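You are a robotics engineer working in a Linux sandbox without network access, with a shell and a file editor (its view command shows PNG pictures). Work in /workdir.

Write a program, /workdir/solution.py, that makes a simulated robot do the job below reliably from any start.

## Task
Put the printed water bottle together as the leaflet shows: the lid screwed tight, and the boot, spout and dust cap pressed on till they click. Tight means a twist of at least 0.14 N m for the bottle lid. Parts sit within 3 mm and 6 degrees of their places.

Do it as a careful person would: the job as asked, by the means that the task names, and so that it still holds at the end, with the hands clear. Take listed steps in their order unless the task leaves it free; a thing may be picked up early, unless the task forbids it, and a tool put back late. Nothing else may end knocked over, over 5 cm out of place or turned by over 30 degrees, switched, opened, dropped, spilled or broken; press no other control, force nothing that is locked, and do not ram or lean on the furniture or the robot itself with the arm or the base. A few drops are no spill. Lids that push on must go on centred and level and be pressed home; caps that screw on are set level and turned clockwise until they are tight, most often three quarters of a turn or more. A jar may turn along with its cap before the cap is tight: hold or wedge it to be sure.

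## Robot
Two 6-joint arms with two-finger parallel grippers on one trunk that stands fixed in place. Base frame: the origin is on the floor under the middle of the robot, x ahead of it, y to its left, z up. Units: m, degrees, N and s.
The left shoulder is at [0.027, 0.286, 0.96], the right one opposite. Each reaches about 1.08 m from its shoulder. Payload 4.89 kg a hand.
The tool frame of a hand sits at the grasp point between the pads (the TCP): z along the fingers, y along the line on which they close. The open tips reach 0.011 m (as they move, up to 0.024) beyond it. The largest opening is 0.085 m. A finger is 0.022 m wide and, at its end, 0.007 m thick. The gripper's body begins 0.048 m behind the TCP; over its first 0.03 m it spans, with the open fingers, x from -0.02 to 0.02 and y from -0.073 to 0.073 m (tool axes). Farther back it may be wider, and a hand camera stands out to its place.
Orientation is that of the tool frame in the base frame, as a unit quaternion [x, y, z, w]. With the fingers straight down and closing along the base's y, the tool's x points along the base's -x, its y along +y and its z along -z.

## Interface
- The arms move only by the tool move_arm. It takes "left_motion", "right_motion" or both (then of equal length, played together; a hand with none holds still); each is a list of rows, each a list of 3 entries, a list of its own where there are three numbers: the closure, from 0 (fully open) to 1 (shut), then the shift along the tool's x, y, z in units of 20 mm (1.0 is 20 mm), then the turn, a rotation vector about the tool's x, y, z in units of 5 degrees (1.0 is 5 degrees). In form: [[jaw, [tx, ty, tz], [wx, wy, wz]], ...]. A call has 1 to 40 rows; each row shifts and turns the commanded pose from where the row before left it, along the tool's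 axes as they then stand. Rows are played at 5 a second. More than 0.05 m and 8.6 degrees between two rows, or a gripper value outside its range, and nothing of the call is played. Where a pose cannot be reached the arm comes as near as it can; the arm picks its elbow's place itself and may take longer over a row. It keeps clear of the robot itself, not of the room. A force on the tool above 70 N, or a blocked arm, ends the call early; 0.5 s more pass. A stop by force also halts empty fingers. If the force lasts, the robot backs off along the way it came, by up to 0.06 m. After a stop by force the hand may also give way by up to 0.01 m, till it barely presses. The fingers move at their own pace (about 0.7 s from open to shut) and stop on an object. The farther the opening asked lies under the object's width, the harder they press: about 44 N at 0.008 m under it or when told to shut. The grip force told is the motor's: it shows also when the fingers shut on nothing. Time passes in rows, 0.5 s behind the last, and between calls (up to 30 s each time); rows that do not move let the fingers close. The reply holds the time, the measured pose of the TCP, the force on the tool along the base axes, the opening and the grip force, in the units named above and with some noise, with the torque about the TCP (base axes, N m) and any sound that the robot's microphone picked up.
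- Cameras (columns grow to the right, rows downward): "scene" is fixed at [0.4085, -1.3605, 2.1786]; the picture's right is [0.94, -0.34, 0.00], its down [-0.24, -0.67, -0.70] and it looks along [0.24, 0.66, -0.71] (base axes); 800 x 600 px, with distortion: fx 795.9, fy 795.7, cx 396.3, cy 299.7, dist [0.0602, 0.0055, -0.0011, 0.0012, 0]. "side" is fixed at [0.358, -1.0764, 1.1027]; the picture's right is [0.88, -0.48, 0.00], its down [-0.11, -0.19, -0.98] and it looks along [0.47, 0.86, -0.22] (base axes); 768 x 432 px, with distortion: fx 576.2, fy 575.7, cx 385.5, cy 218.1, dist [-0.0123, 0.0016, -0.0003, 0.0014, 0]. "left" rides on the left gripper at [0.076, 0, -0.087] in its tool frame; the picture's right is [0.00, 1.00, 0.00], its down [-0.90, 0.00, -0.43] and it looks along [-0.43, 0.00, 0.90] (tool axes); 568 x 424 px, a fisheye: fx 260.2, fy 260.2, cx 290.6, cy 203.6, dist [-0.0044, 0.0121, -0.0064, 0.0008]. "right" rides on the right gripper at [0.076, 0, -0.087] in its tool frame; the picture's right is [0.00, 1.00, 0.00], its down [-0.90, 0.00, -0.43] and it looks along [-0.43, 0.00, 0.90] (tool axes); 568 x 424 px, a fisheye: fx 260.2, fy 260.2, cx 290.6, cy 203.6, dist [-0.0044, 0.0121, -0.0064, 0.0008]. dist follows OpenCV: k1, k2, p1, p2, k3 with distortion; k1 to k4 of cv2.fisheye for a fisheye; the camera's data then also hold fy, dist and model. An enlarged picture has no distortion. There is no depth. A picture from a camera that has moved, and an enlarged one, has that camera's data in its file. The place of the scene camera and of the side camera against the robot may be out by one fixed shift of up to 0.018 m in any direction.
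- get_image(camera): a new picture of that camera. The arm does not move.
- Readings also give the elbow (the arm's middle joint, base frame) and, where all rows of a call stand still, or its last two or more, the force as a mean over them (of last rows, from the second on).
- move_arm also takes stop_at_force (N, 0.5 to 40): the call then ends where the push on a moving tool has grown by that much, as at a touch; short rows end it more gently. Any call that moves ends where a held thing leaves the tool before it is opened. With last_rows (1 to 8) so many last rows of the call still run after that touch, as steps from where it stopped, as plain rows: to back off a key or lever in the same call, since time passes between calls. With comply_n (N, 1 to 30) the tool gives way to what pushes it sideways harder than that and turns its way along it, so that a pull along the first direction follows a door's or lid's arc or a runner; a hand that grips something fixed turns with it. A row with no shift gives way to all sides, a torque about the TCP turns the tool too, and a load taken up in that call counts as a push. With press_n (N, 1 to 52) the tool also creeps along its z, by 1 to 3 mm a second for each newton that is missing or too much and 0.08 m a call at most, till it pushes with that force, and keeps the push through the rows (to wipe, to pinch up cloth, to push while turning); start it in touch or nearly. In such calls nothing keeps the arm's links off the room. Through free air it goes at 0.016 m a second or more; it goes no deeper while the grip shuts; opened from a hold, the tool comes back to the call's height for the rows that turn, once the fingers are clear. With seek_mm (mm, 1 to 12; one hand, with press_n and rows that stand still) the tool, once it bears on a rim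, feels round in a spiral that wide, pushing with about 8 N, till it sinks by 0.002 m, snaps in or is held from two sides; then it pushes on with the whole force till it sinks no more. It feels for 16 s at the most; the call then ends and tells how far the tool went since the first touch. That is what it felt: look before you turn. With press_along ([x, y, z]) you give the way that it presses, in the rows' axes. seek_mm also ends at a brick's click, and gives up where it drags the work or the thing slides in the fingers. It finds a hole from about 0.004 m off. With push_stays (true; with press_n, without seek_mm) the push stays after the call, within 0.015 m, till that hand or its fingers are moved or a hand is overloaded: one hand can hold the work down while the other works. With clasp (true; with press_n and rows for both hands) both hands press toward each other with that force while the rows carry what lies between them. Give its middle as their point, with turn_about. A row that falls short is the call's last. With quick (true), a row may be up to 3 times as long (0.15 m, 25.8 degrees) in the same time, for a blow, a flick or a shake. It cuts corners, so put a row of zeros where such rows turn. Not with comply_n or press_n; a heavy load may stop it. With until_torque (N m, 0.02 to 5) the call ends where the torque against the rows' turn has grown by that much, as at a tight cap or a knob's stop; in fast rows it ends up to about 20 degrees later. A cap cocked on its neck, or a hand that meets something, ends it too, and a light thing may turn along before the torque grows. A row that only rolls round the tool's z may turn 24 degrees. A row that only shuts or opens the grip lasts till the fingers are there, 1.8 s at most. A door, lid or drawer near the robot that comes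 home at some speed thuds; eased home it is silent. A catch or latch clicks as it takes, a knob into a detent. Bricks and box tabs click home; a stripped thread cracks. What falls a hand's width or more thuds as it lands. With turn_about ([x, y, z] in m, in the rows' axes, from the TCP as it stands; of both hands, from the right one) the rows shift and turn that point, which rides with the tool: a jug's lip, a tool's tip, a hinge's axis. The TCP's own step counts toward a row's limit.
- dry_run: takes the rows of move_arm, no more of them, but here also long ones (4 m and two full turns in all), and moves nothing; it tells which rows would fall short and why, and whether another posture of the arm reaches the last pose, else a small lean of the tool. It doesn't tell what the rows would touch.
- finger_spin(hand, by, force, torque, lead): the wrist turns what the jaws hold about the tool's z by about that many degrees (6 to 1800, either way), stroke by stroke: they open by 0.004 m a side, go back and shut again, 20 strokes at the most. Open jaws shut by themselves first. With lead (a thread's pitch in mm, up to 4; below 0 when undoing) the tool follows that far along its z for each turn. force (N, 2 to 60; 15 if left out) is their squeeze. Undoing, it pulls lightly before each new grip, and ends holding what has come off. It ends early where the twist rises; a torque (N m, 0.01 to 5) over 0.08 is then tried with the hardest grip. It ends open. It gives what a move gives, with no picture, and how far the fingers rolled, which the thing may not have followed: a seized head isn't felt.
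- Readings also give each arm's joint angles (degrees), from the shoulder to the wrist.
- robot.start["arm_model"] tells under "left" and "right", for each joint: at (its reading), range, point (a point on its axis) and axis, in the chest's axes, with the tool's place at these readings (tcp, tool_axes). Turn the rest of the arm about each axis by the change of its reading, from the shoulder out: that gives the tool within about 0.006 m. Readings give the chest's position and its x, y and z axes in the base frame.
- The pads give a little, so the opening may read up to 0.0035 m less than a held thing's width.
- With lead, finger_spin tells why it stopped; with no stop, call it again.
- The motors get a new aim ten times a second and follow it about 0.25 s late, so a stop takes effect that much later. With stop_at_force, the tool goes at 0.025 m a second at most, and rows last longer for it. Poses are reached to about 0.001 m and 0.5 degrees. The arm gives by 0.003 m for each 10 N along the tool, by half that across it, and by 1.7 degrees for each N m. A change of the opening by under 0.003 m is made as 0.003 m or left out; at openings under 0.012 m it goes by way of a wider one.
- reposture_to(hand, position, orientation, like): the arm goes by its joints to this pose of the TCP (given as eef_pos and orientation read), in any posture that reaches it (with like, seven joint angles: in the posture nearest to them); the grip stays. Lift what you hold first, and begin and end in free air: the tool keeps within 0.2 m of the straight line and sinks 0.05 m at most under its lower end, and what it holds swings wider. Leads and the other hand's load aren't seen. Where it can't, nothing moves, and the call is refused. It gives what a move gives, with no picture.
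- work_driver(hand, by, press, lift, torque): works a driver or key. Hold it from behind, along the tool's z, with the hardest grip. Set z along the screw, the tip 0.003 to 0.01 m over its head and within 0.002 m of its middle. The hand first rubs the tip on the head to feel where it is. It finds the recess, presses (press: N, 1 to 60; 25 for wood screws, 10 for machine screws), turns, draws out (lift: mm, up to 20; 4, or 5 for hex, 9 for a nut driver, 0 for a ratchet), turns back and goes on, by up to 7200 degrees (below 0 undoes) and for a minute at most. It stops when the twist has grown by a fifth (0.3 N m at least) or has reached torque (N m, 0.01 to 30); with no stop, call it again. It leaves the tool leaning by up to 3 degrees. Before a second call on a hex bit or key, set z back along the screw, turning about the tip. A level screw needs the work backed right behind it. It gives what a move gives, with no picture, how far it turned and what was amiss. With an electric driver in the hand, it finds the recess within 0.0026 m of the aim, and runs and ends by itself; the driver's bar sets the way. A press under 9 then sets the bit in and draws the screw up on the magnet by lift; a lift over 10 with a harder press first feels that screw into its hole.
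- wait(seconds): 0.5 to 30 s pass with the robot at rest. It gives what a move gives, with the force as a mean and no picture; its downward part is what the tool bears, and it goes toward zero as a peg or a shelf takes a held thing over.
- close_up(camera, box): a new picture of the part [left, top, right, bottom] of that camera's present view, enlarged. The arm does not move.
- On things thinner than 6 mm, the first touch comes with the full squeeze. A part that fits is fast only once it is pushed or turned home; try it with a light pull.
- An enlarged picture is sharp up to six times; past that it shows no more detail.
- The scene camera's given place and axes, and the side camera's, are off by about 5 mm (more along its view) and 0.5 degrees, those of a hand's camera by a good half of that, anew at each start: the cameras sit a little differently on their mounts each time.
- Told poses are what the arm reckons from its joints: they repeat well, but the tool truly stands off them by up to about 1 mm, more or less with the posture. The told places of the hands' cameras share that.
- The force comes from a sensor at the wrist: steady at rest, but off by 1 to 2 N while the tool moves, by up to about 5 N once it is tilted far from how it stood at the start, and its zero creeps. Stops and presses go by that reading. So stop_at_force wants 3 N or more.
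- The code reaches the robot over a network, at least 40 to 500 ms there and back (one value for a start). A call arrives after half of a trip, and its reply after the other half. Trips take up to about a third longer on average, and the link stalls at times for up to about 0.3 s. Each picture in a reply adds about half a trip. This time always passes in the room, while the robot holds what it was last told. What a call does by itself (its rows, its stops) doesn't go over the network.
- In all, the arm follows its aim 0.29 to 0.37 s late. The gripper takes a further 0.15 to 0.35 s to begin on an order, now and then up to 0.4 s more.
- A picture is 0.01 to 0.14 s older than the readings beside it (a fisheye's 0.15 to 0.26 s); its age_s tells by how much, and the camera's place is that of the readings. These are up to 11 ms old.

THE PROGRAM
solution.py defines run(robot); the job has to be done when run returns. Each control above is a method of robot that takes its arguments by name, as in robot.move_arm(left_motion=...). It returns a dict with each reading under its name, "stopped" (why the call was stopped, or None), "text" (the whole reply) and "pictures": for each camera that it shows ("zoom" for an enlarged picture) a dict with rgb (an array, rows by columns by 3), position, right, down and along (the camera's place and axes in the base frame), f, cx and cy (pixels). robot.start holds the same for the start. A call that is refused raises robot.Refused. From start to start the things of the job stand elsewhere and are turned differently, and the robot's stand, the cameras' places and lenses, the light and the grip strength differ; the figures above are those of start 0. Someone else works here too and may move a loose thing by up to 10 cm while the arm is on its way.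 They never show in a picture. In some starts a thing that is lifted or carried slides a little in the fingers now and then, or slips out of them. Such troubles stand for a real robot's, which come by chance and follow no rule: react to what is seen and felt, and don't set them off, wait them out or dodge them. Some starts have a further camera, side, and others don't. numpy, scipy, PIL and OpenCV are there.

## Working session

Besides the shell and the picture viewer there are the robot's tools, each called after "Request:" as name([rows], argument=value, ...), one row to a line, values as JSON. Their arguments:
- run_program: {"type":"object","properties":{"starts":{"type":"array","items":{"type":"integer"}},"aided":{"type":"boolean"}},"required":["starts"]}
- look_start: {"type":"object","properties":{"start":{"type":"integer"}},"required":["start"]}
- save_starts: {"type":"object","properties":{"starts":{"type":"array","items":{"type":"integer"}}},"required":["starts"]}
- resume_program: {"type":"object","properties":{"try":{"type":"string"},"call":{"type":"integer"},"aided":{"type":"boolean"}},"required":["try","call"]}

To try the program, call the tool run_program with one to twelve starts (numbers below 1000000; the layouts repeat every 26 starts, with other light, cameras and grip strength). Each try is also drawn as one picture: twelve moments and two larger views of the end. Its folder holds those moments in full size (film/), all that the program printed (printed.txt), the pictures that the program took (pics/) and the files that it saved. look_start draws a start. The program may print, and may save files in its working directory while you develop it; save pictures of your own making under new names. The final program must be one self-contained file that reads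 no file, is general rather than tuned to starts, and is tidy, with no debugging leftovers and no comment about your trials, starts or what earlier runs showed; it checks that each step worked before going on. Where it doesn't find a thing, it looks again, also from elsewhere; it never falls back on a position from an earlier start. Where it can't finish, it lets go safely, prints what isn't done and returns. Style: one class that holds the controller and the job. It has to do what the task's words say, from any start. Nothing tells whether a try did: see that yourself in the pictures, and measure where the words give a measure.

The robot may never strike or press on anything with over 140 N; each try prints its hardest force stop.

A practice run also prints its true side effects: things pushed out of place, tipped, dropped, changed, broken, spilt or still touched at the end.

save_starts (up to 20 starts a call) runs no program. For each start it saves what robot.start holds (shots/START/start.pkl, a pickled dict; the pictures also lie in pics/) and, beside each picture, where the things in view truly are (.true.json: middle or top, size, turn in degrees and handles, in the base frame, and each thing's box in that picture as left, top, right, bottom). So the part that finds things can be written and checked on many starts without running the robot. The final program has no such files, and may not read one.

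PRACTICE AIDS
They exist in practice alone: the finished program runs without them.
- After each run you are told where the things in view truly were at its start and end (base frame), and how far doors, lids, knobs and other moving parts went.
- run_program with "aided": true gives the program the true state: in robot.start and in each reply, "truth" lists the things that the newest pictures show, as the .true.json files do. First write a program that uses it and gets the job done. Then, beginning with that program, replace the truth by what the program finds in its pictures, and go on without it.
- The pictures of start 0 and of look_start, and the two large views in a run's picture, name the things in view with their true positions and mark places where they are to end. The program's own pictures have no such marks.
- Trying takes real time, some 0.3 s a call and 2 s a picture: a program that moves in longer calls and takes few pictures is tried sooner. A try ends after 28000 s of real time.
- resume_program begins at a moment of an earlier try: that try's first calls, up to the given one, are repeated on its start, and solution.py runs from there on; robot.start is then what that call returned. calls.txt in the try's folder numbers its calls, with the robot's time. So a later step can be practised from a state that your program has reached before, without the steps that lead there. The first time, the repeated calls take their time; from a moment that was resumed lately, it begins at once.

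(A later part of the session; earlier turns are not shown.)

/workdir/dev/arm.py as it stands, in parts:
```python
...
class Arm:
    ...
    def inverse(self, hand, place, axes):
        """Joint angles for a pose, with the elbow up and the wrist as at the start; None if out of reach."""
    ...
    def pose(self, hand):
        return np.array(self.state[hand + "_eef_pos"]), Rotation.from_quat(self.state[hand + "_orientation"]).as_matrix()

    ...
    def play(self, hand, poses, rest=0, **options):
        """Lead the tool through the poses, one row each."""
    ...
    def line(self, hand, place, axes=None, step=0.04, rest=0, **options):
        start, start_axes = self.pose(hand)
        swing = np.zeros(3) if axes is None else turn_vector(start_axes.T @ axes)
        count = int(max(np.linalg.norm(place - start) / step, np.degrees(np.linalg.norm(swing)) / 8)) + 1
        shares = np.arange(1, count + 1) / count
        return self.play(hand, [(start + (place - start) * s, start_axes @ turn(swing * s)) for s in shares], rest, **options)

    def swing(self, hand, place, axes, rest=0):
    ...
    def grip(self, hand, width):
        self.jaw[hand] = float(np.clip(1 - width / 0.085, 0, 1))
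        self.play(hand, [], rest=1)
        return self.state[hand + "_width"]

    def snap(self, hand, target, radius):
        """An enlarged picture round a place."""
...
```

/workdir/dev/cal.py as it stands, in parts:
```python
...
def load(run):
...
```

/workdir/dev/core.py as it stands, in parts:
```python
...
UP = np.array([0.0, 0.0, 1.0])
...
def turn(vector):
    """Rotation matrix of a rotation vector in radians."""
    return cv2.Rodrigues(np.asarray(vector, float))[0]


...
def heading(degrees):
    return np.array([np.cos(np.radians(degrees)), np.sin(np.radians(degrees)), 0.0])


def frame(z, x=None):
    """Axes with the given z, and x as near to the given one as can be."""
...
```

```bash
cd /workdir; cat dev/core.py dev/arm.py
```

```text
from types import SimpleNamespace as Rec

import cv2
import numpy as np
from scipy.spatial.transform import Rotation

MM = 0.001
UP = np.array([0.0, 0.0, 1.0])


def unit(v):
    v = np.asarray(v, float)
    return v / np.maximum(np.linalg.norm(v, axis=-1, keepdims=True), 1e-12)


def turn(vector):
    """Rotation matrix of a rotation vector in radians."""
    return cv2.Rodrigues(np.asarray(vector, float))[0]


def turn_vector(matrix):
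    return Rotation.from_matrix(matrix).as_rotvec()


def heading(degrees):
    return np.array([np.cos(np.radians(degrees)), np.sin(np.radians(degrees)), 0.0])


def frame(z, x=None):
    """Axes with the given z, and x as near to the given one as can be."""
    z = unit(z)
    if x is None:
        x = np.eye(3)[np.argmin(np.abs(z))]
    x = unit(x - z * (x @ z))
    return np.column_stack([x, np.cross(z, x), z])


def angle(a, b):
    return np.degrees(np.arccos(np.clip(unit(a) @ unit(b), -1, 1)))


def angle_about(axis, a, b):
    """The turn about the axis, in radians, that takes a to b."""
    return np.arctan2(axis @ np.cross(a, b), a @ b - (axis @ a) * (axis @ b))


def project(view, points):
    q = (points - view.eye) @ view.axes
    return q[..., :2] / np.maximum(q[..., 2:], 1e-3) * view.f + view.centre


def rays(view, pixels):
    q = (np.asarray(pixels, float) - view.centre) / view.f
    return unit(np.concatenate([q, np.ones(q.shape[:-1] + (1,))], -1) @ view.axes.T)


def cast(profile, eye, dirs):
    """Distance along each ray to a body of revolution, all in the body's own frame."""
    (r0, z0), (r1, z1) = profile[:-1].T, profile[1:].T
    z1 = np.where(np.abs(z1 - z0) < 1e-6, z0 + 1e-6, z1)
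    slope = (r1 - r0) / (z1 - z0)
    dz = dirs[:, 2:]
    ra, rb = r0 + slope * (eye[2] - z0), slope * dz
    a = (dirs[:, :2] ** 2).sum(1, keepdims=True) - rb ** 2
    b = dirs[:, :2] @ eye[:2, None] - ra * rb
    c = eye[:2] @ eye[:2] - ra ** 2
    with np.errstate(invalid="ignore", divide="ignore"):
        root = np.sqrt(b * b - a * c)
        t = np.stack([(-b - root) / a, (-b + root) / a])
        share = (eye[2] + t * dz - z0) / (z1 - z0)
        return np.where((t > 0) & (share >= 0) & (share <= 1), t, np.inf).min((0, 2))
from core import *
class Arm:
    def __init__(self, robot):
        self.robot = robot
        self.state = robot.start
        self.jaw = {h: 1 - self.state[h + "_width"] / 0.085 for h in ("left", "right")}
        self.jaw = {h: float(np.clip(j, 0, 1)) for h, j in self.jaw.items()}
        self.arms = {h: self.read_arm(robot.start["arm_model"][h]) for h in ("left", "right")}
        self.fix = {h: np.zeros(6) for h in ("left", "right")}

    def read_arm(self, model):
        chest, axes = np.array(self.state["chest position"]), np.array(self.state["chest axes"])
        used = [i for i, a in enumerate(model["axis"]) if np.any(a)]
        arm = Rec(used=used, at=np.radians(model["at"])[used], range=np.radians(model["range"])[used],
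                  point=chest + np.array(model["point"])[used] @ axes,
                  axis=unit(np.array(model["axis"])[used] @ axes),
                  tcp=chest + np.array(model["tcp"]) @ axes,
                  tool=frame(np.array(model["tool_axes"][2]) @ axes, np.array(model["tool_axes"][0]) @ axes))
        arm.wrist = arm.point[4] + arm.axis[4] * ((arm.tcp - arm.point[4]) @ arm.axis[4])
        return arm

    def forward(self, hand, joints):
        """The tool's pose, and the places of the joints, at these joint angles."""
        arm = self.arms[hand]
        axes, shift, places = np.eye(3), np.zeros(3), []
        for point, axis, change in zip(arm.point, arm.axis, joints - arm.at):
            places.append(axes @ point + shift)
            axes = axes @ turn(axis * change)
            shift = places[-1] - axes @ point
        return axes @ arm.tcp + shift, axes @ arm.tool, np.array(places)

    def inverse(self, hand, place, axes):
        """Joint angles for a pose, with the elbow up and the wrist as at the start; None if out of reach."""
        arm = self.arms[hand]
        point, axis = arm.point, arm.axis
        whole = axes @ arm.tool.T
        wrist = place + whole @ (arm.wrist - arm.tcp)
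        out, was = (wrist - point[0]) * [1, 1, 0], (arm.wrist - point[0]) * [1, 1, 0]
        aside = was @ axis[1]
        if np.linalg.norm(out) < 2 * abs(aside):
            return None
        radial = unit(was - aside * axis[1])
        q0 = angle_about(axis[0], radial * np.sqrt(out @ out - aside ** 2) + aside * axis[1], out)
        back = turn(-axis[0] * q0)
        wrist, whole = point[0] + back @ (wrist - point[0]), back @ whole
        last = whole @ axis[5]
        second = unit(np.cross(axis[1], last)) * np.sign(np.cross(axis[1], axis[5]) @ axis[4])
        pitch = angle_about(axis[1], axis[4], second)
        flat = np.eye(3) - np.outer(axis[1], axis[1])
        goal = flat @ (wrist - turn(axis[1] * pitch) @ (arm.wrist - point[3]) - point[1])
        upper, fore = flat @ (point[2] - point[1]), flat @ (point[3] - point[2])
        bend = (goal @ goal - upper @ upper - fore @ fore) / (2 * np.linalg.norm(upper) * np.linalg.norm(fore))
        if abs(bend) > 1:
            return None
        q2 = np.arccos(bend) - angle_about(axis[1], upper, fore)
        q1 = angle_about(axis[1], upper + turn(axis[1] * q2) @ fore, goal)
        whole = turn(-axis[1] * pitch) @ whole
        q4 = angle_about(axis[4], axis[5], whole @ axis[5])
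        q5 = angle_about(axis[5], axis[4], turn(-axis[4] * q4) @ whole @ axis[4])
        joints = arm.at + [q0, q1, q2 * (axis[2] @ axis[1]), (pitch - q1 - q2) * (axis[3] @ axis[1]), q4, q5]
        middle = arm.range.mean(1)
        joints = (joints - middle + np.pi) % (2 * np.pi) - np.pi + middle
        margin = np.radians([3, 3, 10, 3, 3, 3])
        return joints if np.all((joints > arm.range[:, 0] + margin) & (joints < arm.range[:, 1] - margin)) else None

    def pose(self, hand):
        return np.array(self.state[hand + "_eef_pos"]), Rotation.from_quat(self.state[hand + "_orientation"]).as_matrix()

    def joints(self, hand):
        return np.radians(self.state[hand + "_joint angles"])[self.arms[hand].used]

    def play(self, hand, poses, rest=0, **options):
        """Lead the tool through the poses, one row each."""
        rows, (place, axes) = [], self.pose(hand)
        for to, to_axes in poses:
            rows.append([self.jaw[hand], (axes.T @ (to - place) / 0.02).tolist(),
                         (np.degrees(turn_vector(axes.T @ to_axes)) / 5).tolist()])
            place, axes = to, to_axes
        rows += [[self.jaw[hand], [0, 0, 0], [0, 0, 0]]] * rest
        for i in range(0, len(rows), 40):
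            self.state = self.robot.move_arm(**{hand + "_motion": rows[i:i + 40]}, **options)
            if self.state["stopped"]:
                break
        return self.state["stopped"]

    def line(self, hand, place, axes=None, step=0.04, rest=0, **options):
        start, start_axes = self.pose(hand)
        swing = np.zeros(3) if axes is None else turn_vector(start_axes.T @ axes)
        count = int(max(np.linalg.norm(place - start) / step, np.degrees(np.linalg.norm(swing)) / 8)) + 1
        shares = np.arange(1, count + 1) / count
        return self.play(hand, [(start + (place - start) * s, start_axes @ turn(swing * s)) for s in shares], rest, **options)

    def swing(self, hand, place, axes, rest=0):
        start, goal = self.joints(hand), self.inverse(hand, place, axes)
        assert goal is not None, (hand, place, axes)
        count = 1
        while True:
            path = [self.forward(hand, start + (goal - start) * s)[:2] for s in np.linspace(0, 1, count + 1)]
            path[0], path[-1] = self.pose(hand), (place, axes)
            worst = max(max(np.linalg.norm(b[0] - a[0]) / 0.045, np.degrees(np.linalg.norm(turn_vector(a[1].T @ b[1]))) / 8.2) for a, b in zip(path, path[1:]))
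            if worst <= 1:
                break
            count = max(count + 1, int(count * worst))
        return self.play(hand, path[1:], rest)

    def grip(self, hand, width):
        self.jaw[hand] = float(np.clip(1 - width / 0.085, 0, 1))
        self.play(hand, [], rest=1)
        return self.state[hand + "_width"]

    def snap(self, hand, target, radius):
        """An enlarged picture round a place."""
        place, axes = self.pose(hand)
        mount = np.column_stack([[0, 1, 0], [-0.9026, 0, -0.4304], [-0.4304, 0, 0.9026]])
        lens = self.lens = getattr(self, 'lens', None) or self.robot.start["pictures"].get("left") or dict(f=260.2,cx=290.6,cy=203.6)
        q = (target - place - axes @ [0.076, 0, -0.087]) @ axes @ mount
        spot = np.array([lens["cx"], lens["cy"]]) + lens["f"] * unit(q[:2]) * np.arctan2(np.hypot(*q[:2]), q[2])
        half = max(47, lens["f"] * np.arcsin(min(0.8, radius / np.linalg.norm(q))))
        box = np.concatenate([np.maximum(spot - half, 0), np.minimum(spot + half, [568, 424])])
        shot = self.robot.close_up(camera=hand, box=[int(round(b)) for b in box])["pictures"]["zoom"]
        return dict(shot=shot, hand=hand, pose=(place, axes), width=self.state[hand + "_width"])
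```

```bash
cd /workdir; cat dev/fitv.py dev/cal.py dev/mont.py solution.py
```

```text
from core import *
def make_view(shot, fix=np.zeros(6)):
    axes = np.column_stack([shot["right"], shot["down"], shot["along"]])
    u, _, vt = np.linalg.svd(axes); axes = u @ vt
    image = cv2.GaussianBlur(shot["rgb"].astype(np.float32), (0, 0), 0.9)
    return Rec(eye=np.array(shot["position"]) + axes @ fix[:3], axes=axes @ turn(fix[3:]), f=shot["f"],
               centre=np.array([shot["cx"], shot["cy"]]) + OFF, image=image, told=(np.array(shot["position"]),axes))
OFF=0.0
def outline(profile, place, axis, view, spacing=7):
    axes = frame(axis)
    eye = (view.eye - place) @ axes
    step = np.diff(profile, axis=0)
    normal = unit(step[:, ::-1] * [1, -1])
    gap = spacing * np.linalg.norm(eye) / view.f
    rho, towards = np.hypot(*eye[:2]), np.arctan2(eye[1], eye[0])
    where, phi, out, line = [], [], [], []
    for i, (r, z) in enumerate(profile[:-1]):
        before, after = normal[i - 1], normal[i]
        if r > 0:
            a = np.linspace(0, 2 * np.pi, int(2 * np.pi * r / gap) + 6, endpoint=False)
            sight = np.column_stack([rho * np.cos(a - towards) - r, np.full(len(a), eye[2] - z)])
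            front = (sight @ before > 0).astype(int) + (sight @ after > 0)
            convex = before[0] * after[1] > before[1] * after[0]
            a = a[((front == 1) & convex) | ((front == 2) & (before @ after < 0.8))]
            where += [np.full(len(a), i)]; phi += [a]; out += [np.tile(unit(before + after), (len(a), 1))]; line += [np.zeros(len(a), bool)]
        if after[0] > 0.05:
            cosine = (r - after[1] / after[0] * (eye[2] - z)) / rho
            count = int(np.linalg.norm(step[i]) / gap)
            if abs(cosine) < 1 and count:
                for side in (-1, 1):
                    where += [i + (np.arange(count) + 0.5) / count]; phi += [np.full(count, towards + side * np.arccos(cosine))]
                    out += [np.tile(after, (count, 1))]; line += [np.ones(count, bool)]
    where, phi, out, line = map(np.concatenate, (where, phi, out, line))
    radial = np.column_stack([np.cos(phi), np.sin(phi), 0 * phi])
    def lift(rz): return radial * rz[:, :1] + UP * rz[:, 1:]
    points = lift(np.column_stack([np.interp(where, np.arange(len(profile)), c) for c in profile.T]))
    tangent = np.where(line[:, None], lift(step[where.astype(int)]), np.cross(UP, radial))
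    out = lift(out)
    sight = points + 0.05 * MM * out - eye
    across = unit(np.cross(tangent, sight))
    across *= np.where((across * out).sum(1) < 0, -1, 1)[:, None]
    seen = cast(profile, eye, unit(sight)) > np.linalg.norm(sight, axis=1) - 0.3 * MM
    points, tangent, across, where, phi = points[seen], tangent[seen], across[seen], where[seen], phi[seen]
    rim = np.isinf(cast(profile, eye, unit(points + 0.25 * MM * across - eye)))
    world = place + points @ axes.T
    pixels = project(view, world)
    along = unit(project(view, world + MM * unit(tangent) @ axes.T) - pixels)
    normals = along[:, ::-1] * [1, -1]
    normals *= np.where(((project(view, world + MM * across @ axes.T) - pixels) * normals).sum(1) < 0, -1, 1)[:, None]
    return Rec(world=world, pixels=pixels, normals=normals, rim=rim, where=where, phi=phi)
def strips(image, o, reach):
    s = np.arange(-reach - 1, reach + 2)
    total = 0
    for t in (-2, 0, 2):
        xy = (o.pixels[:, None] + s[:, None] * o.normals[:, None] + t * (o.normals[:, ::-1] * [1, -1])[:, None]).astype(np.float32)
        total = total + cv2.remap(image, xy[..., 0], xy[..., 1], cv2.INTER_LINEAR, borderMode=cv2.BORDER_REPLICATE)
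    return total / 3
def search(view, o, reach):
    c = strips(view.image, o, reach)
    g = np.linalg.norm(c[:, 2:] - c[:, :-2], axis=2) / 2
    s = np.arange(-reach, reach + 1)
    score = g * np.exp(-0.5 * (s / (0.6*reach)) ** 2)
    peak = (g[:, 1:-1] >= g[:, 2:]) & (g[:, 1:-1] >= g[:, :-2])
    k = 1 + np.argmax(score[:, 1:-1] * peak, 1); n = np.arange(len(k))
    a, b, c = g[n, k - 1], g[n, k], g[n, k + 1]
    off = s[k] + np.clip(0.5 * (a - c) / np.minimum(a - 2 * b + c, -1e-6), -0.5, 0.5)
    inside = np.all((o.pixels > 3) & (o.pixels < np.array(view.image.shape[1::-1]) - 4), 1)
    return off, np.clip((b - 1.0) / 6, 0, 1) * inside * peak.any(1)
def draw(view, outs, scale=1):
    im = cv2.resize(np.clip(view.image*1.2,0,255).astype(np.uint8), None, fx=scale, fy=scale, interpolation=cv2.INTER_CUBIC)
    for o in outs:
        for p, r in zip(o.pixels, o.rim):
            cv2.circle(im, tuple(int(x) for x in ((p+0.5) * scale-0.5) * 8), 8, (255, 0, 0) if r else (255, 255, 0), -1, cv2.LINE_AA, 3)
    return im
def sheet(ims, cols, size=None, name='/workdir/m1.png'):
    from PIL import Image
    if size: ims=[cv2.resize(i,(size,int(size*i.shape[0]/i.shape[1])),interpolation=cv2.INTER_AREA) for i in ims]
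    h=max(i.shape[0] for i in ims); w=max(i.shape[1] for i in ims); rows=(len(ims)+cols-1)//cols
    W=np.zeros((h*rows,w*cols,3),np.uint8)
    for k,i in enumerate(ims): W[h*(k//cols):h*(k//cols)+i.shape[0],w*(k%cols):w*(k%cols)+i.shape[1]]=i
    Image.fromarray(W).save(name)
def chroma(image, white):
    l = np.log(image / white + 0.04)
    return l[..., 1] - l[..., 0], l[..., 2] - l[..., 1]
def ramp(x, a, b): return np.clip((x - a) / (b - a), 0, 1)
LIKE = dict(teal=lambda a, b: ramp(a, .25, .65) * ramp(b, -.5, -.25) * ramp(b, .5, .3),
            orange=lambda a, b: ramp(a, -.25, -.5) * ramp(b, -.3, -.6),
            yellow=lambda a, b: ramp(b, -.5, -.9) * ramp(a, -.45, -.3) * ramp(a, .3, .1),
            green=lambda a, b: ramp(a, .2, .5) * ramp(b, -.2, -.45),
            cap=lambda a, b: ramp(a + b, -0.5, 0.5))
def search(view, o, reach, like=None):
    c = strips(view.image, o, reach)
    g = np.linalg.norm(c[:, 2:] - c[:, :-2], axis=2) / 2
    s = np.arange(-reach, reach + 1)
    score = g.copy()
    if like:
        l = LIKE[like](*chroma(strips(view.image, o, reach + 4), np.array([140., 140, 140], np.float32)))
        drop = np.clip(l[:, :-10] + l[:, 2:-8] - l[:, 8:-2] - l[:, 10:], 0, 1)
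        score = np.where(o.rim[:, None], np.minimum(g, 10) * drop + 0.01 * g, g)
    peak = (g[:, 1:-1] >= g[:, 2:]) & (g[:, 1:-1] >= g[:, :-2])
    k = 1 + np.argmax((score * np.exp(-0.5 * (s / (0.7*reach)) ** 2))[:, 1:-1] * peak, 1); n = np.arange(len(k))
    a, b, c = g[n, k - 1], g[n, k], g[n, k + 1]
    off = s[k] + np.clip(0.5 * (a - c) / np.minimum(a - 2 * b + c, -1e-6), -0.5, 0.5)
    inside = np.all((o.pixels > 3) & (o.pixels < np.array(view.image.shape[1::-1]) - 4), 1)
    return off, np.clip((score[n,k] - 1.0) / 6, 0, 1) * inside * peak.any(1)
import numpy as np; np.set_printoptions(suppress=True,linewidth=200,precision=2)
import pickle,sys,os; sys.path.insert(0,'/workdir/dev')
from fitv import *
from scipy.optimize import least_squares
BOOT=np.array([(0,0),(29.7,0),(31.3,1.6),(31.3,19.4),(30.8,20),(29.5,20),(28.7,18.5),(28.7,3),(0,3)])*MM
def calib(S,P,prof=BOOT):
    fix=np.zeros(6)
    for it,reach in enumerate([80,80,40,25,12,6,4]):
        C=[]
        for s in S:
            v=make_view(s['shot'],fix); o=outline(prof,P,UP,v); off,w=search(v,o,reach,'teal'); C.append((v,o,off,w*o.rim))
        def res(x):
            out=[]
            for v,o,off,w in C:
                u=Rec(eye=v.told[0]+v.told[1]@(x[:3]*MM),axes=v.told[1]@turn(np.radians(x[3:6])),f=v.f,centre=v.centre)
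                out.append((((project(u,o.world-P+x[6:9]*MM)-o.pixels)*o.normals).sum(1)-off)*w)
            return np.concatenate(out+[x[:3]/3,x[3:6]/.3])
        r=least_squares(res,np.r_[fix[:3]/MM,np.degrees(fix[3:]),P/MM],loss='soft_l1',f_scale=max(.5,reach/8))
        fix=np.r_[r.x[:3]*MM,np.radians(r.x[3:6])]; P=r.x[6:9]*MM
    print(r.x,np.median(np.abs(r.fun[r.fun!=0])))
    return fix,P
def load(run):
    V=pickle.load(open(f'/workdir/runs/{run}/views.pkl','rb')); f=f'/workdir/tmp/{run}.fix'
    if not os.path.exists(f):
        pickle.dump({h:calib([v for v in V if v['tag']=='calib' and v['hand']==h],np.array([.7,0,.74])) for h in ('left','right')},open(f,'wb'))
    F=pickle.load(open(f,'rb'))
    for v in V:
        v['view']=make_view(v['shot'],F[v['hand']][0]); v['shift']=np.array([.7,0,.74])-F[v['hand']][1]
        v['view'].eye=v['view'].eye+v['shift']
        o='left' if v['hand']=='right' else 'right'; v['oshift']=np.array([.7,0,.74])-F[o][1]
    return V
import sys
from PIL import Image, ImageDraw
# usage: mont.py cols size files...
cols=int(sys.argv[1]); sz=int(sys.argv[2]); fs=sys.argv[3:]
ims=[Image.open(f).convert('RGB') for f in fs]
ims=[im.resize((sz,int(im.height*sz/im.width)),Image.LANCZOS) for im in ims]
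h=max(im.height for im in ims); rows=(len(ims)+cols-1)//cols
W=Image.new('RGB',(sz*cols,h*rows))
for k,(im,f) in enumerate(zip(ims,fs)):
    ImageDraw.Draw(im).text((3,3),f.split('/')[-1][:-4],fill=(255,0,0))
    W.paste(im,(sz*(k%cols),h*(k//cols)))
W.save('/workdir/m1.png')
import sys,os,time,pickle
sys.path.insert(0,'/workdir/dev')
from arm import *
def down(yaw,t=0): return frame(-UP,heading(yaw))@turn([0,-np.radians(t),0])
def run(robot):
    a=Arm(robot); out=[]
    a.swing('left',np.array([0.55,0.45,1.05]),down(180))
    for h,ys in (('right',(-0.14,-0.38,-0.62)),('left',(0.1,0.34))):
        for y in ys:
            a.swing(h,np.array([0.8,y,1.04]),down(180),rest=1)
            r=robot.close_up(camera=h,box=[150,0,430,270])
            out.append(dict(shot=r['pictures']['zoom'],hand=h,pose=a.pose(h),width=a.state[h+'_width'],truth=r['truth']))
    pickle.dump(out,open('views.pkl','wb'))
```

View /workdir/start0/pics/000_scene.png

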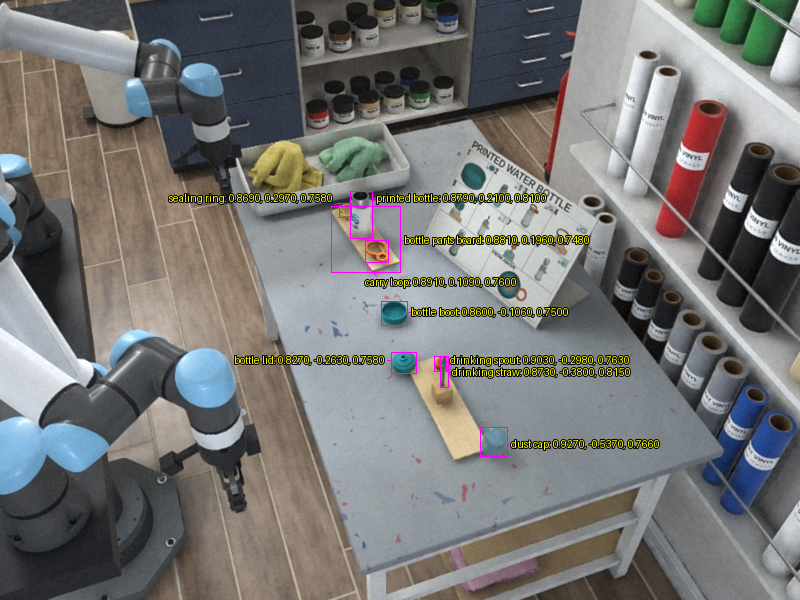

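```bash
cd /workdir; ls runs; ls runs/014_start1 runs/014_start1/pics; python3 dev/mont.py 3 520 runs/014_start1/pics/*zoom*.png; python3 -c "
import pickle
V=pickle.load(open('runs/014_start1/views.pkl','rb'))
print(V[0]['truth']); print({k:v for k,v in V[0]['shot'].items() if k!='rgb'})"
```

```text
002_start0
004_start0
005_start0
006_start0
007_start0
007_start4
008_start0
009_start10
009_start12
010_start10
011_start10
012_start7
013_start5
014_start1
014_start11
014_start2
014_start3
014_start33
014_start36
014_start38
014_start6
014_start8
014_start9
runs/014_start1:
calls.txt
film
film.png
pics
printed.txt
solution.py
views.pkl

runs/014_start1/pics:
000_left.json
000_left.png
000_right.json
000_right.png
000_scene.json
000_scene.png
000_side.json
000_side.png
003_zoom.json
003_zoom.png
006_zoom.json
006_zoom.png
008_zoom.json
008_zoom.png
011_zoom.json
011_zoom.png
013_zoom.json
013_zoom.png
[{'name': 'bottle boot', 'centre': [0.877, -0.174, 0.75], 'size': [0.064, 0.062, 0.02], 'yaw': 30.0, 'tilt': 0, 'foot_top_z': [0.74, 0.76]}, {'name': 'carry loop', 'centre': [0.883, 0.053, 0.76], 'size': [0.082, 0.055, 0.008], 'yaw': -91.0, 'tilt': 0, 'foot_top_z': [0.756, 0.764]}, {'name': 'sealing ring', 'centre': [0.888, 0.243, 0.758], 'size': [0.054, 0.054, 0.005], 'yaw': -91.0, 'tilt': 0, 'foot_top_z': [0.756, 0.761]}, {'name': 'drinking straw', 'centre': [0.878, -0.426, 0.815], 'size': [0.014, 0.014, 0.135], 'yaw': -90.0, 'tilt': 0, 'foot_top_z': [0.748, 0.883]}, {'name': 'printed bottle', 'centre': [0.845, 0.159, 0.776], 'size': [0.056, 0.056, 0.124], 'yaw': -139.0, 'tilt': 90, 'foot_top_z': [0.748, 0.804]}, {'name': 'bottle lid', 'centre': [0.912, -0.329, 0.76], 'size': [0.056, 0.054, 0.027], 'yaw': 34.0, 'tilt': 14, 'foot_top_z': [0.74, 0.78]}, {'name': 'drinking spout',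 'centre': [0.93, -0.472, 0.76], 'size': [0.028, 0.026, 0.031], 'yaw': -157.0, 'tilt': 24, 'foot_top_z': [0.738, 0.781]}, {'name': 'dust cap', 'centre': [0.85, -0.542, 0.769], 'size': [0.049, 0.049, 0.043], 'yaw': -151.0, 'tilt': 0, 'foot_top_z': [0.748, 0.791]}, {'name': 'small yellow t-shirt', 'centre': [0.747, 0.458, 0.775], 'corners': [[0.797, 0.339, 0.754], [0.846, 0.412, 0.746], [0.676, 0.554, 0.751], [0.646, 0.507, 0.748]], 'top_z': 0.853, 'own_corners': [[0.669, 0.451, 0.745], [0.741, 0.461, 0.745], [0.797, 0.357, 0.745], [0.693, 0.533, 0.745]], 'lies_open': 0.21, 'neck': [0.832, 0.433, 0.749]}, {'name': 'bottle parts board', 'centre': [0.885, 0.141, 0.748], 'size': [0.27, 0.08, 0.016], 'yaw': -91.0, 'tilt': 0, 'foot_top_z': [0.74, 0.756]}, {'name': 'water bottle leaflet', 'centre': [1.165, -0.158, 0.873], 'size': [0.42, 0.193, 0.265], 'yaw': -83.0, 'tilt': 0, 'foot_top_z': [0.74, 1.005]}, {'name': 'shirt tote', 'centre': [0.852, 0.445, 0.77], 'size': [0.25, 0.46, 0.06], 'yaw': -90.0, 'tilt': 0, 'foot_top_z': [0.74, 0.8]}, {'name': 'lid parts board', 'centre': [0.878, -0.45, 0.764], 'size': [0.27, 0.08, 0.048], 'yaw': -90.0, 'tilt': 0, 'foot_top_z': [0.74, 0.788]}]
{'position': array([ 0.7234, -0.1395,  1.126 ]), 'right': array([-3.e-04,  1.e+00,  7.e-04]), 'down': array([9.026e-01, 1.000e-04, 4.304e-01]), 'along': array([ 4.304e-01,  7.000e-04, -9.026e-01]), 'f': 360.1, 'cx': 285.4, 'cy': 438.3, 'age_s': 0.185}
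```

View /workdir/m1.png

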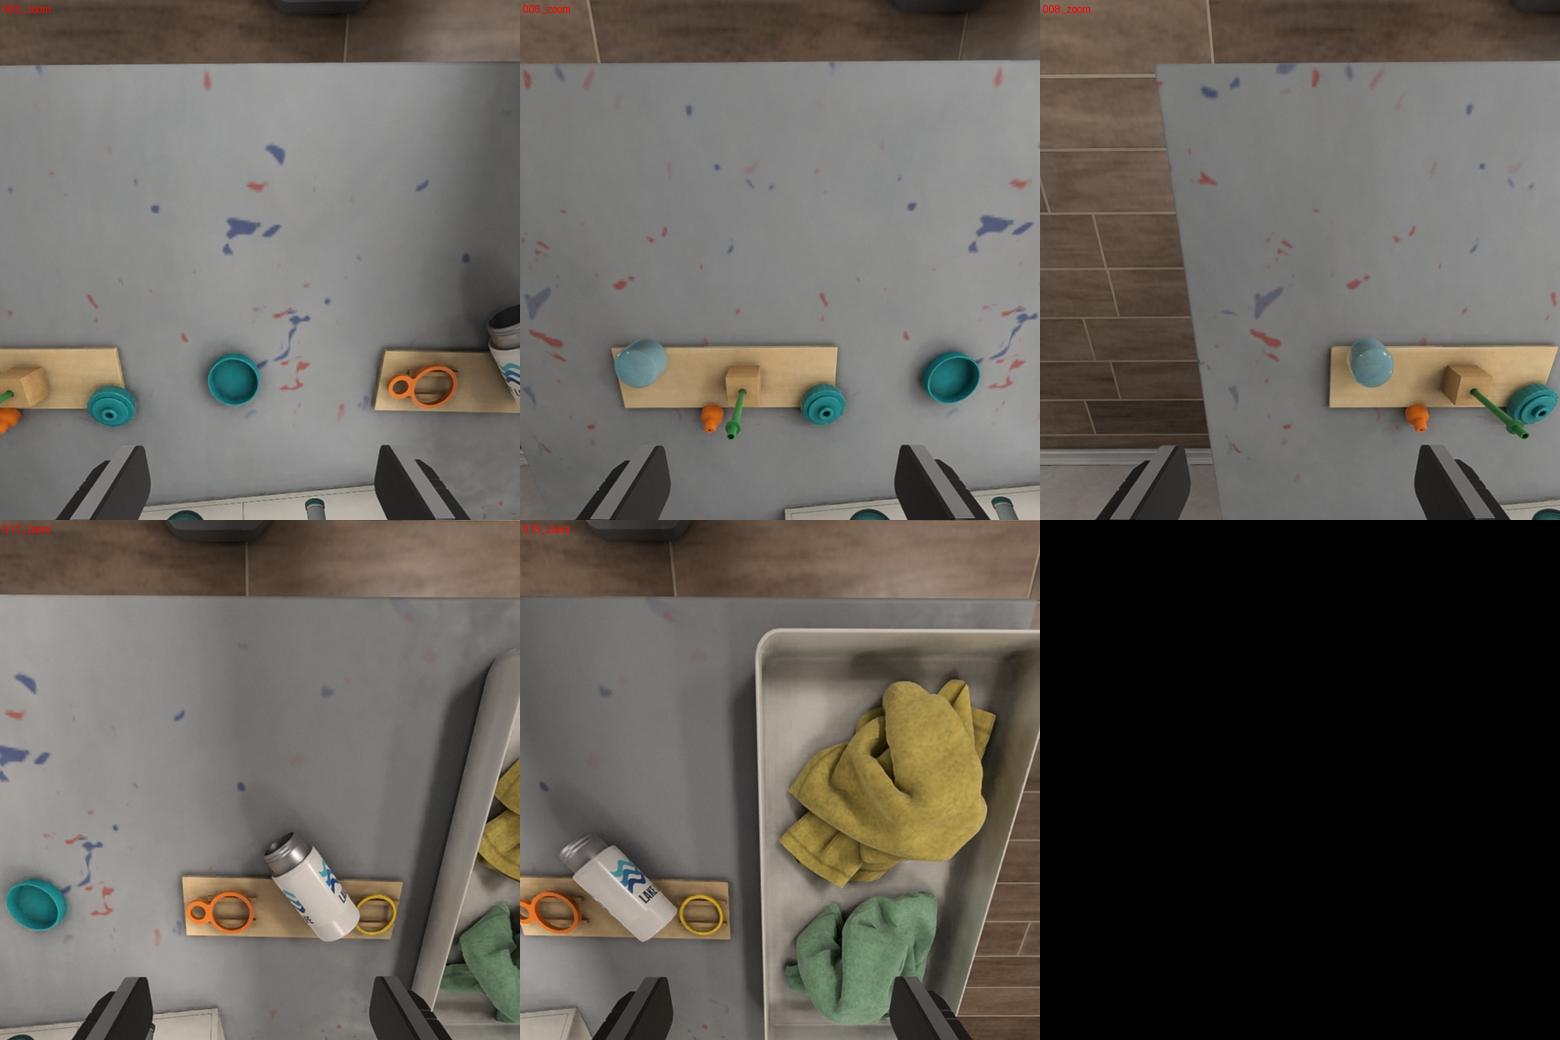

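```bash
cd /workdir; cat > dev/exp.py <<'EOF'
import sys,os,time,pickle
from arm import *
np.set_printoptions(suppress=True,linewidth=200,precision=4)
def down(yaw,t=0): return frame(-UP,heading(yaw))@turn([0,-np.radians(t),0])
def reach(w): return 0.0112+np.sqrt(0.057**2-(w/2-0.006)**2)-0.04378
class X(Arm):
    def __init__(s,robot):
        if 'arm_model' not in robot.start:
            st=pickle.load(open('/workdir/shots/0/start.pkl','rb'))
            robot.start['arm_model']=st['arm_model']
        super().__init__(robot)
    def T(s):
        r=s.robot.get_image(camera='scene'); s.t={t['name'].split()[-1]:t for t in r['truth']}; return s.t
    def c(s,n): return np.array(s.t[n]['centre'])
    def show(s,*names):
        s.T()
        for n in names:
            t=s.t.get(n); print('   ',n,t and (t['centre'],t['yaw'],t['tilt'],t['foot_top_z']))
    def say(s,tag,h):
        st=s.state; tx=st['text']
        print(tag,st[h+'_eef_pos'],'F',st[h+'_contact_force'],'T',st[h+'_ft_torque'],'w',st[h+'_width'],st[h+'_grip_force'],'|',st['stopped'],'|',{k:v for k,v in st.items() if 'sound' in k or 'heard' in k})
    def pic(s,h,p,r=0.05): return s.snap(h,np.array(p),r)
EOF
cat > solution.py <<'EOF'
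import sys
sys.path.insert(0,'/workdir/dev')
from exp import *
W=np.array([0.70,0,0.74])
def run(robot):
    a=X(robot); a.T()
    a.swing('left',np.array([0.55,0.45,1.05]),down(180))
    b=a.c('boot'); h='right'
    a.swing(h,b+UP*0.1,down(180)); z=0.745+reach(.06)
    a.line(h,np.r_[b[:2],z]); a.grip(h,0.056); a.say('boot',h)
    a.line(h,np.r_[b[:2],z+.04]); a.line(h,np.r_[W[:2],z+.04]); a.line(h,np.r_[W[:2],z+.0005]); a.grip(h,0.085); a.line(h,W+UP*.15)
    a.swing(h,np.array([0.55,-0.45,1.05]),down(180))
    a.show('boot','bottle'); h='left'; b=a.c('bottle'); sh=b[2]-.062+.0997
    a.swing(h,np.r_[b[:2],0.93],down(180)); z=sh+.002+reach(.045)
    a.line(h,np.r_[b[:2],z]); a.grip(h,0.03); a.say('bottle',h)
    a.line(h,np.r_[b[:2],z+.04]); a.swing(h,np.r_[W[:2],z+.04],down(180),rest=1); a.show('boot','bottle')
    p=a.pose(h)[0]+(a.c('boot')-a.c('bottle'))*[1,1,0]; a.line(h,p-UP*0.02,rest=1)
    a.line(h,p-UP*0.06,step=.004,stop_at_force=5); a.say('touch',h); a.show('boot','bottle'); print(a.state['text']); print(a.state.keys())
    for f in (10,20,30,40,50):
        a.play(h,[],rest=6,press_n=f); a.say('press%d'%f,h); a.show('bottle'); print(a.state['text'][-150:])
    a.line(h,a.pose(h)[0]+UP*0.015); a.say('up',h); a.show('boot','bottle')
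EOF
```

```text
(no output)
```

Request:
run_program(starts=[0], aided=true)

```text
start 0: the program ran to its end; ended at 49 s after 33 calls; force stops 0; side effects: wb cup is still touched; picture: runs/015_start0/film.png
truly, at the start (base frame, m): bottle boot middle [0.86, -0.106, 0.75], turned -6.0 degrees; carry loop middle [0.891, 0.109, 0.76], turned -83.0 degrees; sealing ring middle [0.869, 0.297, 0.758], turned -83.0 degrees; drinking straw middle [0.873, -0.38, 0.815], turned -88.0 degrees; printed bottle middle [0.879, 0.21, 0.81], turned -83.0 degrees; bottle lid middle [0.827, -0.263, 0.758], turned -111.0 degrees; drinking spout middle [0.903, -0.298, 0.763], turned 81.0 degrees; dust cap middle [0.927, -0.537, 0.766], turned -15.0 degrees; bottle parts board middle [0.881, 0.196, 0.748], turned -83.0 degrees
truly, at the end (base frame, m): bottle boot middle [0.701, -0.001, 0.75], turned -5.0 degrees; carry loop middle [0.891, 0.109, 0.76], turned -83.0 degrees; sealing ring middle [0.869, 0.297, 0.758], turned -83.0 degrees; drinking straw middle [0.873, -0.38, 0.815], turned -88.0 degrees; printed bottle middle [0.701, -0.001, 0.806], turned -82.0 degrees; bottle lid middle [0.827, -0.263, 0.758], turned -111.0 degrees; drinking spout middle [0.903, -0.298, 0.763], turned 81.0 degrees; dust cap middle [0.927, -0.537, 0.766], turned -15.0 degrees; bottle parts board middle [0.881, 0.196, 0.748], turned -83.0 degrees; lid parts board middle [0.874, -0.404, 0.764], turned -88.0 degrees
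 position: [-0.0, 0.0, 0.96]
chest axes: [[1.0, 0.0, 0.0], [0.0, 1.0, 0.0], [0.0, 0.0, 1.0]]
stopped in row 9 (left hand): the force on the tool changed by as much as was asked; the commanded pose now lies on the row's line, as far along as the tool got
dict_keys(['stopped', 'text', 'clock', 'left_eef_pos', 'left_orientation', 'left_contact_force', 'left_ft_torque', 'left_width', 'left_grip_force', 'left_joint angles', 'left_elbow', 'right_eef_pos', 'right_orientation', 'right_contact_force', 'right_ft_torque', 'right_width', 'right_grip_force', 'right_joint angles', 'right_elbow', "left joints allow a turn about the tool's z of", 'chest position', 'chest axes', 'stopped in row 9 (left hand)', 'truth', 'pictures'])
press10 [0.6997, -0.0007, 0.8679] F [-1.7, 0.6, 9.8] T [0.04, 0.12, 0.02] w 0.0448 43.8 | None | {}
    bottle ([0.7, 0.0, 0.807], -83.0, 1, [0.745, 0.87])
urn about the tool's z of: [190.0, -150.0]
chest position: [-0.0002, 0.0, 0.96]
chest axes: [[1.0, 0.0, 0.0003], [0.0, 1.0, 0.0], [-0.0003, 0.0, 1.0]]
press20 [0.6998, -0.0003, 0.8668] F [-3.7, 3.9, 19.2] T [0.15, 0.08, 0.02] w 0.0445 43.8 | None | {'heard': 'snap'}
    bottle ([0.7, 0.0, 0.806], -83.0, 1, [0.744, 0.869])
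 of: [190.0, -150.0]
chest position: [-0.0005, 0.0001, 0.96]
chest axes: [[1.0, 0.0, 0.0006], [0.0, 1.0, -0.0001], [-0.0006, 0.0001, 1.0]]
heard: snap
press30 [0.6997, -0.0001, 0.8658] F [-5.5, 3.7, 28.7] T [0.15, 0.11, 0.05] w 0.0445 43.7 | None | {}
    bottle ([0.7, 0.0, 0.806], -82.0, 0, [0.744, 0.868])
e tool's z of: [190.0, -150.0]
chest position: [-0.0006, 0.0001, 0.9601]
chest axes: [[1.0, 0.0, 0.0008], [0.0, 1.0, -0.0001], [-0.0008, 0.0001, 1.0]]
press40 [0.6999, -0.0003, 0.8657] F [-6.5, 5.9, 39.7] T [0.2, 0.18, 0.05] w 0.0445 43.6 | None | {}
    bottle ([0.7, 0.0, 0.806], -82.0, 0, [0.744, 0.868])
e tool's z of: [190.0, -150.0]
chest position: [-0.0008, 0.0001, 0.9601]
chest axes: [[1.0, 0.0, 0.0011], [0.0, 1.0, -0.0002], [-0.0011, 0.0002, 1.0]]
press50 [0.7004, -0.0005, 0.8657] F [-8.9, 3.9, 49.8] T [0.28, 0.21, 0.09] w 0.0445 43.9 | None | {}
    bottle ([0.701, -0.001, 0.806], -82.0, 0, [0.744, 0.868])
e tool's z of: [190.0, -150.0]
chest position: [-0.0011, 0.0001, 0.9601]
chest axes: [[1.0, 0.0, 0.0014], [0.0, 1.0, -0.0001], [-0.0014, 0.0001, 1.0]]
up [0.7003, -0.0006, 0.8657] F [-0.8, 0.4, 19.8] T [0.06, 0.1, 0.01] w 0.0445 44.1 | None | {}
    boot ([0.701, -0.001, 0.75], -5.0, 0, [0.74, 0.76])
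    bottle ([0.701, -0.001, 0.806], -82.0, 0, [0.744, 0.868])
```

```bash
cd /workdir; tail -5 runs/015_start0/calls.txt | cut -c1-200; head -c 1500 runs/015_start0/printed.txt; cat > solution.py <<'EOF'
import sys
sys.path.insert(0,'/workdir/dev')
from exp import *
W=np.array([0.70,0,0.74])
def put(a,h,n,dz_above,zt,tag):
    pass
def run(robot):
    a=X(robot); h='left'; a.jaw[h]=1-.03/.085
    a.line(h,a.pose(h)[0]+UP*0.007); a.grip(h,0.075); a.line(h,a.pose(h)[0]+UP*0.06); a.T()
    B=a.c('bottle'); l=a.c('loop')-heading(a.t['loop']['yaw'])*.0135; yaw=a.t['loop']['yaw']
    R=down(yaw+360)   # camera toward eye
    print(a.inverse(h,l+UP*.02,R), a.inverse(h,l+UP*.1,down(yaw+180)))
    a.swing(h,l+UP*0.14,R); z=0.7565+reach(.056)
    a.line(h,np.r_[l[:2],z],stop_at_force=5); a.grip(h,0.052); a.say('loop',h)
    a.line(h,np.r_[l[:2],z+.13]); a.swing(h,np.r_[B[:2],z+.13],R,rest=1); a.show('loop','bottle')
    l=a.c('loop')-heading(a.t['loop']['yaw'])*.0135
    p=a.pose(h)[0]+(a.c('bottle')-l)*[1,1,0]; a.line(h,p-UP*0.012,rest=1); a.pic(h,p-UP*.03)
    a.line(h,p-UP*0.06,step=.003,stop_at_force=4); a.say('touch',h); a.show('loop','bottle'); a.pic(h,a.pose(h)[0]-UP*.02)
    a.grip(h,0.075); a.line(h,a.pose(h)[0]+UP*0.06); a.show('loop','bottle'); a.pic(h,B+UP*.05)
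    r=a.c('ring'); R=down(180); a.swing(h,r+UP*0.14,R); z=0.7555+reach(.054)
    a.line(h,np.r_[r[:2],z+.02]); a.line(h,np.r_[r[:2],z],stop_at_force=5); a.pic(h,r)
    for w in (.058,.054,.051,.048,.045):
        a.grip(h,w); a.say('ring %.3f'%w,h); a.pic(h,r,.04)
    a.line(h,np.r_[r[:2],z+.03]); a.show('ring'); a.pic(h,r+UP*.03,.04)
EOF
```

```text
29 45.6 s get_image
30 47.5 s move_arm
31 47.6 s get_image
32 48.6 s move_arm
33 48.7 s get_image
boot [0.8603, -0.1039, 0.7642] F [-0.2, 0.5, 2.2] T [0.04, -0.1, 0.0] w 0.0572 4.1 | None | {}
    boot ([0.699, 0.0, 0.75], -5.0, 0, [0.74, 0.76])
    bottle ([0.879, 0.21, 0.81], -83.0, 0, [0.748, 0.872])
bottle [0.8787, 0.2085, 0.8711] F [0.4, 0.9, 0.6] T [-0.08, 0.07, 0.01] w 0.0448 43.7 | None | {}
    boot ([0.699, 0.0, 0.75], -5.0, 0, [0.74, 0.76])
    bottle ([0.7, 0.0, 0.851], -83.0, 1, [0.788, 0.913])
touch [0.6992, -0.0003, 0.8683] F [0.1, -0.1, 0.6] T [-0.02, 0.0, 0.01] w 0.0448 43.8 | stopped in row 9 (left hand): the force on the tool changed by as much as was asked; the commanded pose now lies on the row's line, as far along as the tool got | {}
    boot ([0.699, 0.001, 0.75], -6.0, 0, [0.74, 0.76])
    bottle ([0.7, 0.0, 0.808], -83.0, 1, [0.745, 0.87])
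clock: 37.3
left_eef_pos: [0.6992, -0.0003, 0.8683]
left_orientation: [0.0, 1.0, -0.001, 0.0]
left_contact_force: [0.1, -0.1, 0.6]
left_ft_torque: [-0.02, 0.0, 0.01]
left_width: 0.0448
left_grip_force: 43.8
left_joint angles: [23.2, 43.7, 0.0, 69.9, 113.7, 89.9, 23.2]
left_elbow: [0.327, 0.2981, 1.267]
right_eef_pos: [0.5519, -0.4502, 1.0505]
right_orientation: [-0.003, 1.0, -0.002, 0.0]
right_contact_force: [-0.4, -0.2, 0.3]
right_ft_torque: [0.03, -0.05, -0.01]
right_width: 0.0847
right_grip_force: 0.2
right_joint angles: [-19.2, -0.9, 0.0, 104.6, 103.8, 90.2, -19.6]
right_elbow: [0.0561, -0.4109, 1.385]
left joints allow a turn about the tool's z of: [190.0, -150.0]
chest position: [-0.0, 0.0, 0.96]
chest ax
```

Request:
resume_program(try="015_start0", call=32, aided=true)

```text
start 0: the program ran to its end; ended at 92 s after 36 calls; force stops 0; side effects: none; picture: runs/016_start0/film.png
truly, at the start (base frame, m): bottle boot middle [0.86, -0.106, 0.75], turned -6.0 degrees; carry loop middle [0.891, 0.109, 0.76], turned -83.0 degrees; sealing ring middle [0.869, 0.297, 0.758], turned -83.0 degrees; drinking straw middle [0.873, -0.38, 0.815], turned -88.0 degrees; printed bottle middle [0.879, 0.21, 0.81], turned -83.0 degrees; bottle lid middle [0.827, -0.263, 0.758], turned -111.0 degrees; drinking spout middle [0.903, -0.298, 0.763], turned 81.0 degrees; dust cap middle [0.927, -0.537, 0.766], turned -15.0 degrees; bottle parts board middle [0.881, 0.196, 0.748], turned -83.0 degrees
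truly, at the end (base frame, m): bottle boot middle [0.701, -0.001, 0.75], turned -5.0 degrees; carry loop middle [0.703, -0.014, 0.848], turned -83.0 degrees; sealing ring middle [0.869, 0.296, 0.758], turned -79.0 degrees; drinking straw middle [0.873, -0.38, 0.815], turned -88.0 degrees; printed bottle middle [0.701, -0.001, 0.806], turned -82.0 degrees; bottle lid middle [0.827, -0.263, 0.758], turned -111.0 degrees; drinking spout middle [0.903, -0.298, 0.763], turned 81.0 degrees; dust cap middle [0.927, -0.537, 0.766], turned -15.0 degrees; bottle parts board middle [0.881, 0.196, 0.748], turned -83.0 degrees; shirt tote middle [0.852, 0.495, 0.77], turned -90.0 degrees; small green t-shirt middle [0.956, 0.502, 0.776], its own corners (two of the hem, then the upper outer ends) [[0.938, 0.494, 0.765], [0.959, 0.488, 0.745], [0.975, 0.562, 0.745], [0.98, 0.398, 0.752]], the middle of its top edge [1.018, 0.498, 0.745], 20% lying open; small yellow t-shirt middle [0.747, 0.508, 0.775], its own corners (two of the hem, then the upper outer ends) [[0.669, 0.501, 0.745], [0.741, 0.511, 0.745], [0.798, 0.407, 0.745], [0.693, 0.583, 0.745]], the middle of its top edge [0.832, 0.483, 0.749], 21% lying open; lid parts board middle [0.874, -0.404, 0.764], turned -88.0 degrees
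[0.1917 1.1779 0.654  1.8312 1.5707 1.8847] [ 0.1917  1.1167  0.5688  1.6848  1.5707 -1.2569]
loop [0.8898, 0.1228, 0.7765] F [-0.5, 0.4, 0.2] T [-0.06, -0.08, 0.01] w 0.0553 16.7 | None | {}
    loop ([0.702, -0.015, 0.889], -83.0, 1, [0.885, 0.894])
    bottle ([0.701, -0.001, 0.806], -82.0, 0, [0.744, 0.868])
touch [0.7017, 0.0, 0.865] F [-0.5, -0.2, 1.1] T [0.03, -0.05, 0.03] w 0.0553 17.3 | stopped in row 12 (left hand): the force on the tool changed by as much as was asked; the commanded pose now lies on the row's line, as far along as the tool got | {}
    loop ([0.703, -0.014, 0.848], -83.0, 1, [0.844, 0.853])
    bottle ([0.701, -0.001, 0.806], -82.0, 0, [0.744, 0.868])
    loop ([0.703, -0.014, 0.848], -83.0, 0, [0.844, 0.852])
    bottle ([0.701, -0.001, 0.806], -82.0, 0, [0.744, 0.868])
ring 0.058 [0.869, 0.2971, 0.7761] F [-0.4, -0.2, -0.1] T [0.03, -0.08, 0.03] w 0.0583 0.2 | None | {}
ring 0.054 [0.869, 0.2971, 0.7761] F [-0.2, -0.1, -0.1] T [0.0, -0.05, 0.02] w 0.0543 0.1 | None | {}
ring 0.051 [0.869, 0.2972, 0.7765] F [-0.6, 0.0, 1.2] T [0.03, -0.08, 0.01] w 0.0521 1.1 | None | {}
ring 0.048 [0.8689, 0.2971, 0.777] F [-0.7, 0.5, 2.0] T [-0.07, -0.09, 0.02] w 0.0481 1.2 | None | {}
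ring 0.045 [0.8689, 0.2975, 0.7773] F [-0.8, 1.4, 3.2] T [0.08, -0.06, 0.04] w 0.0456 1.8 | None | {}
    ring ([0.869, 0.296, 0.758], -79.0, 0, [0.756, 0.761])
```

```bash
cd /workdir; python3 dev/mont.py 4 390 runs/016_start0/pics/*zoom*.png
```

```text
(no output)
```

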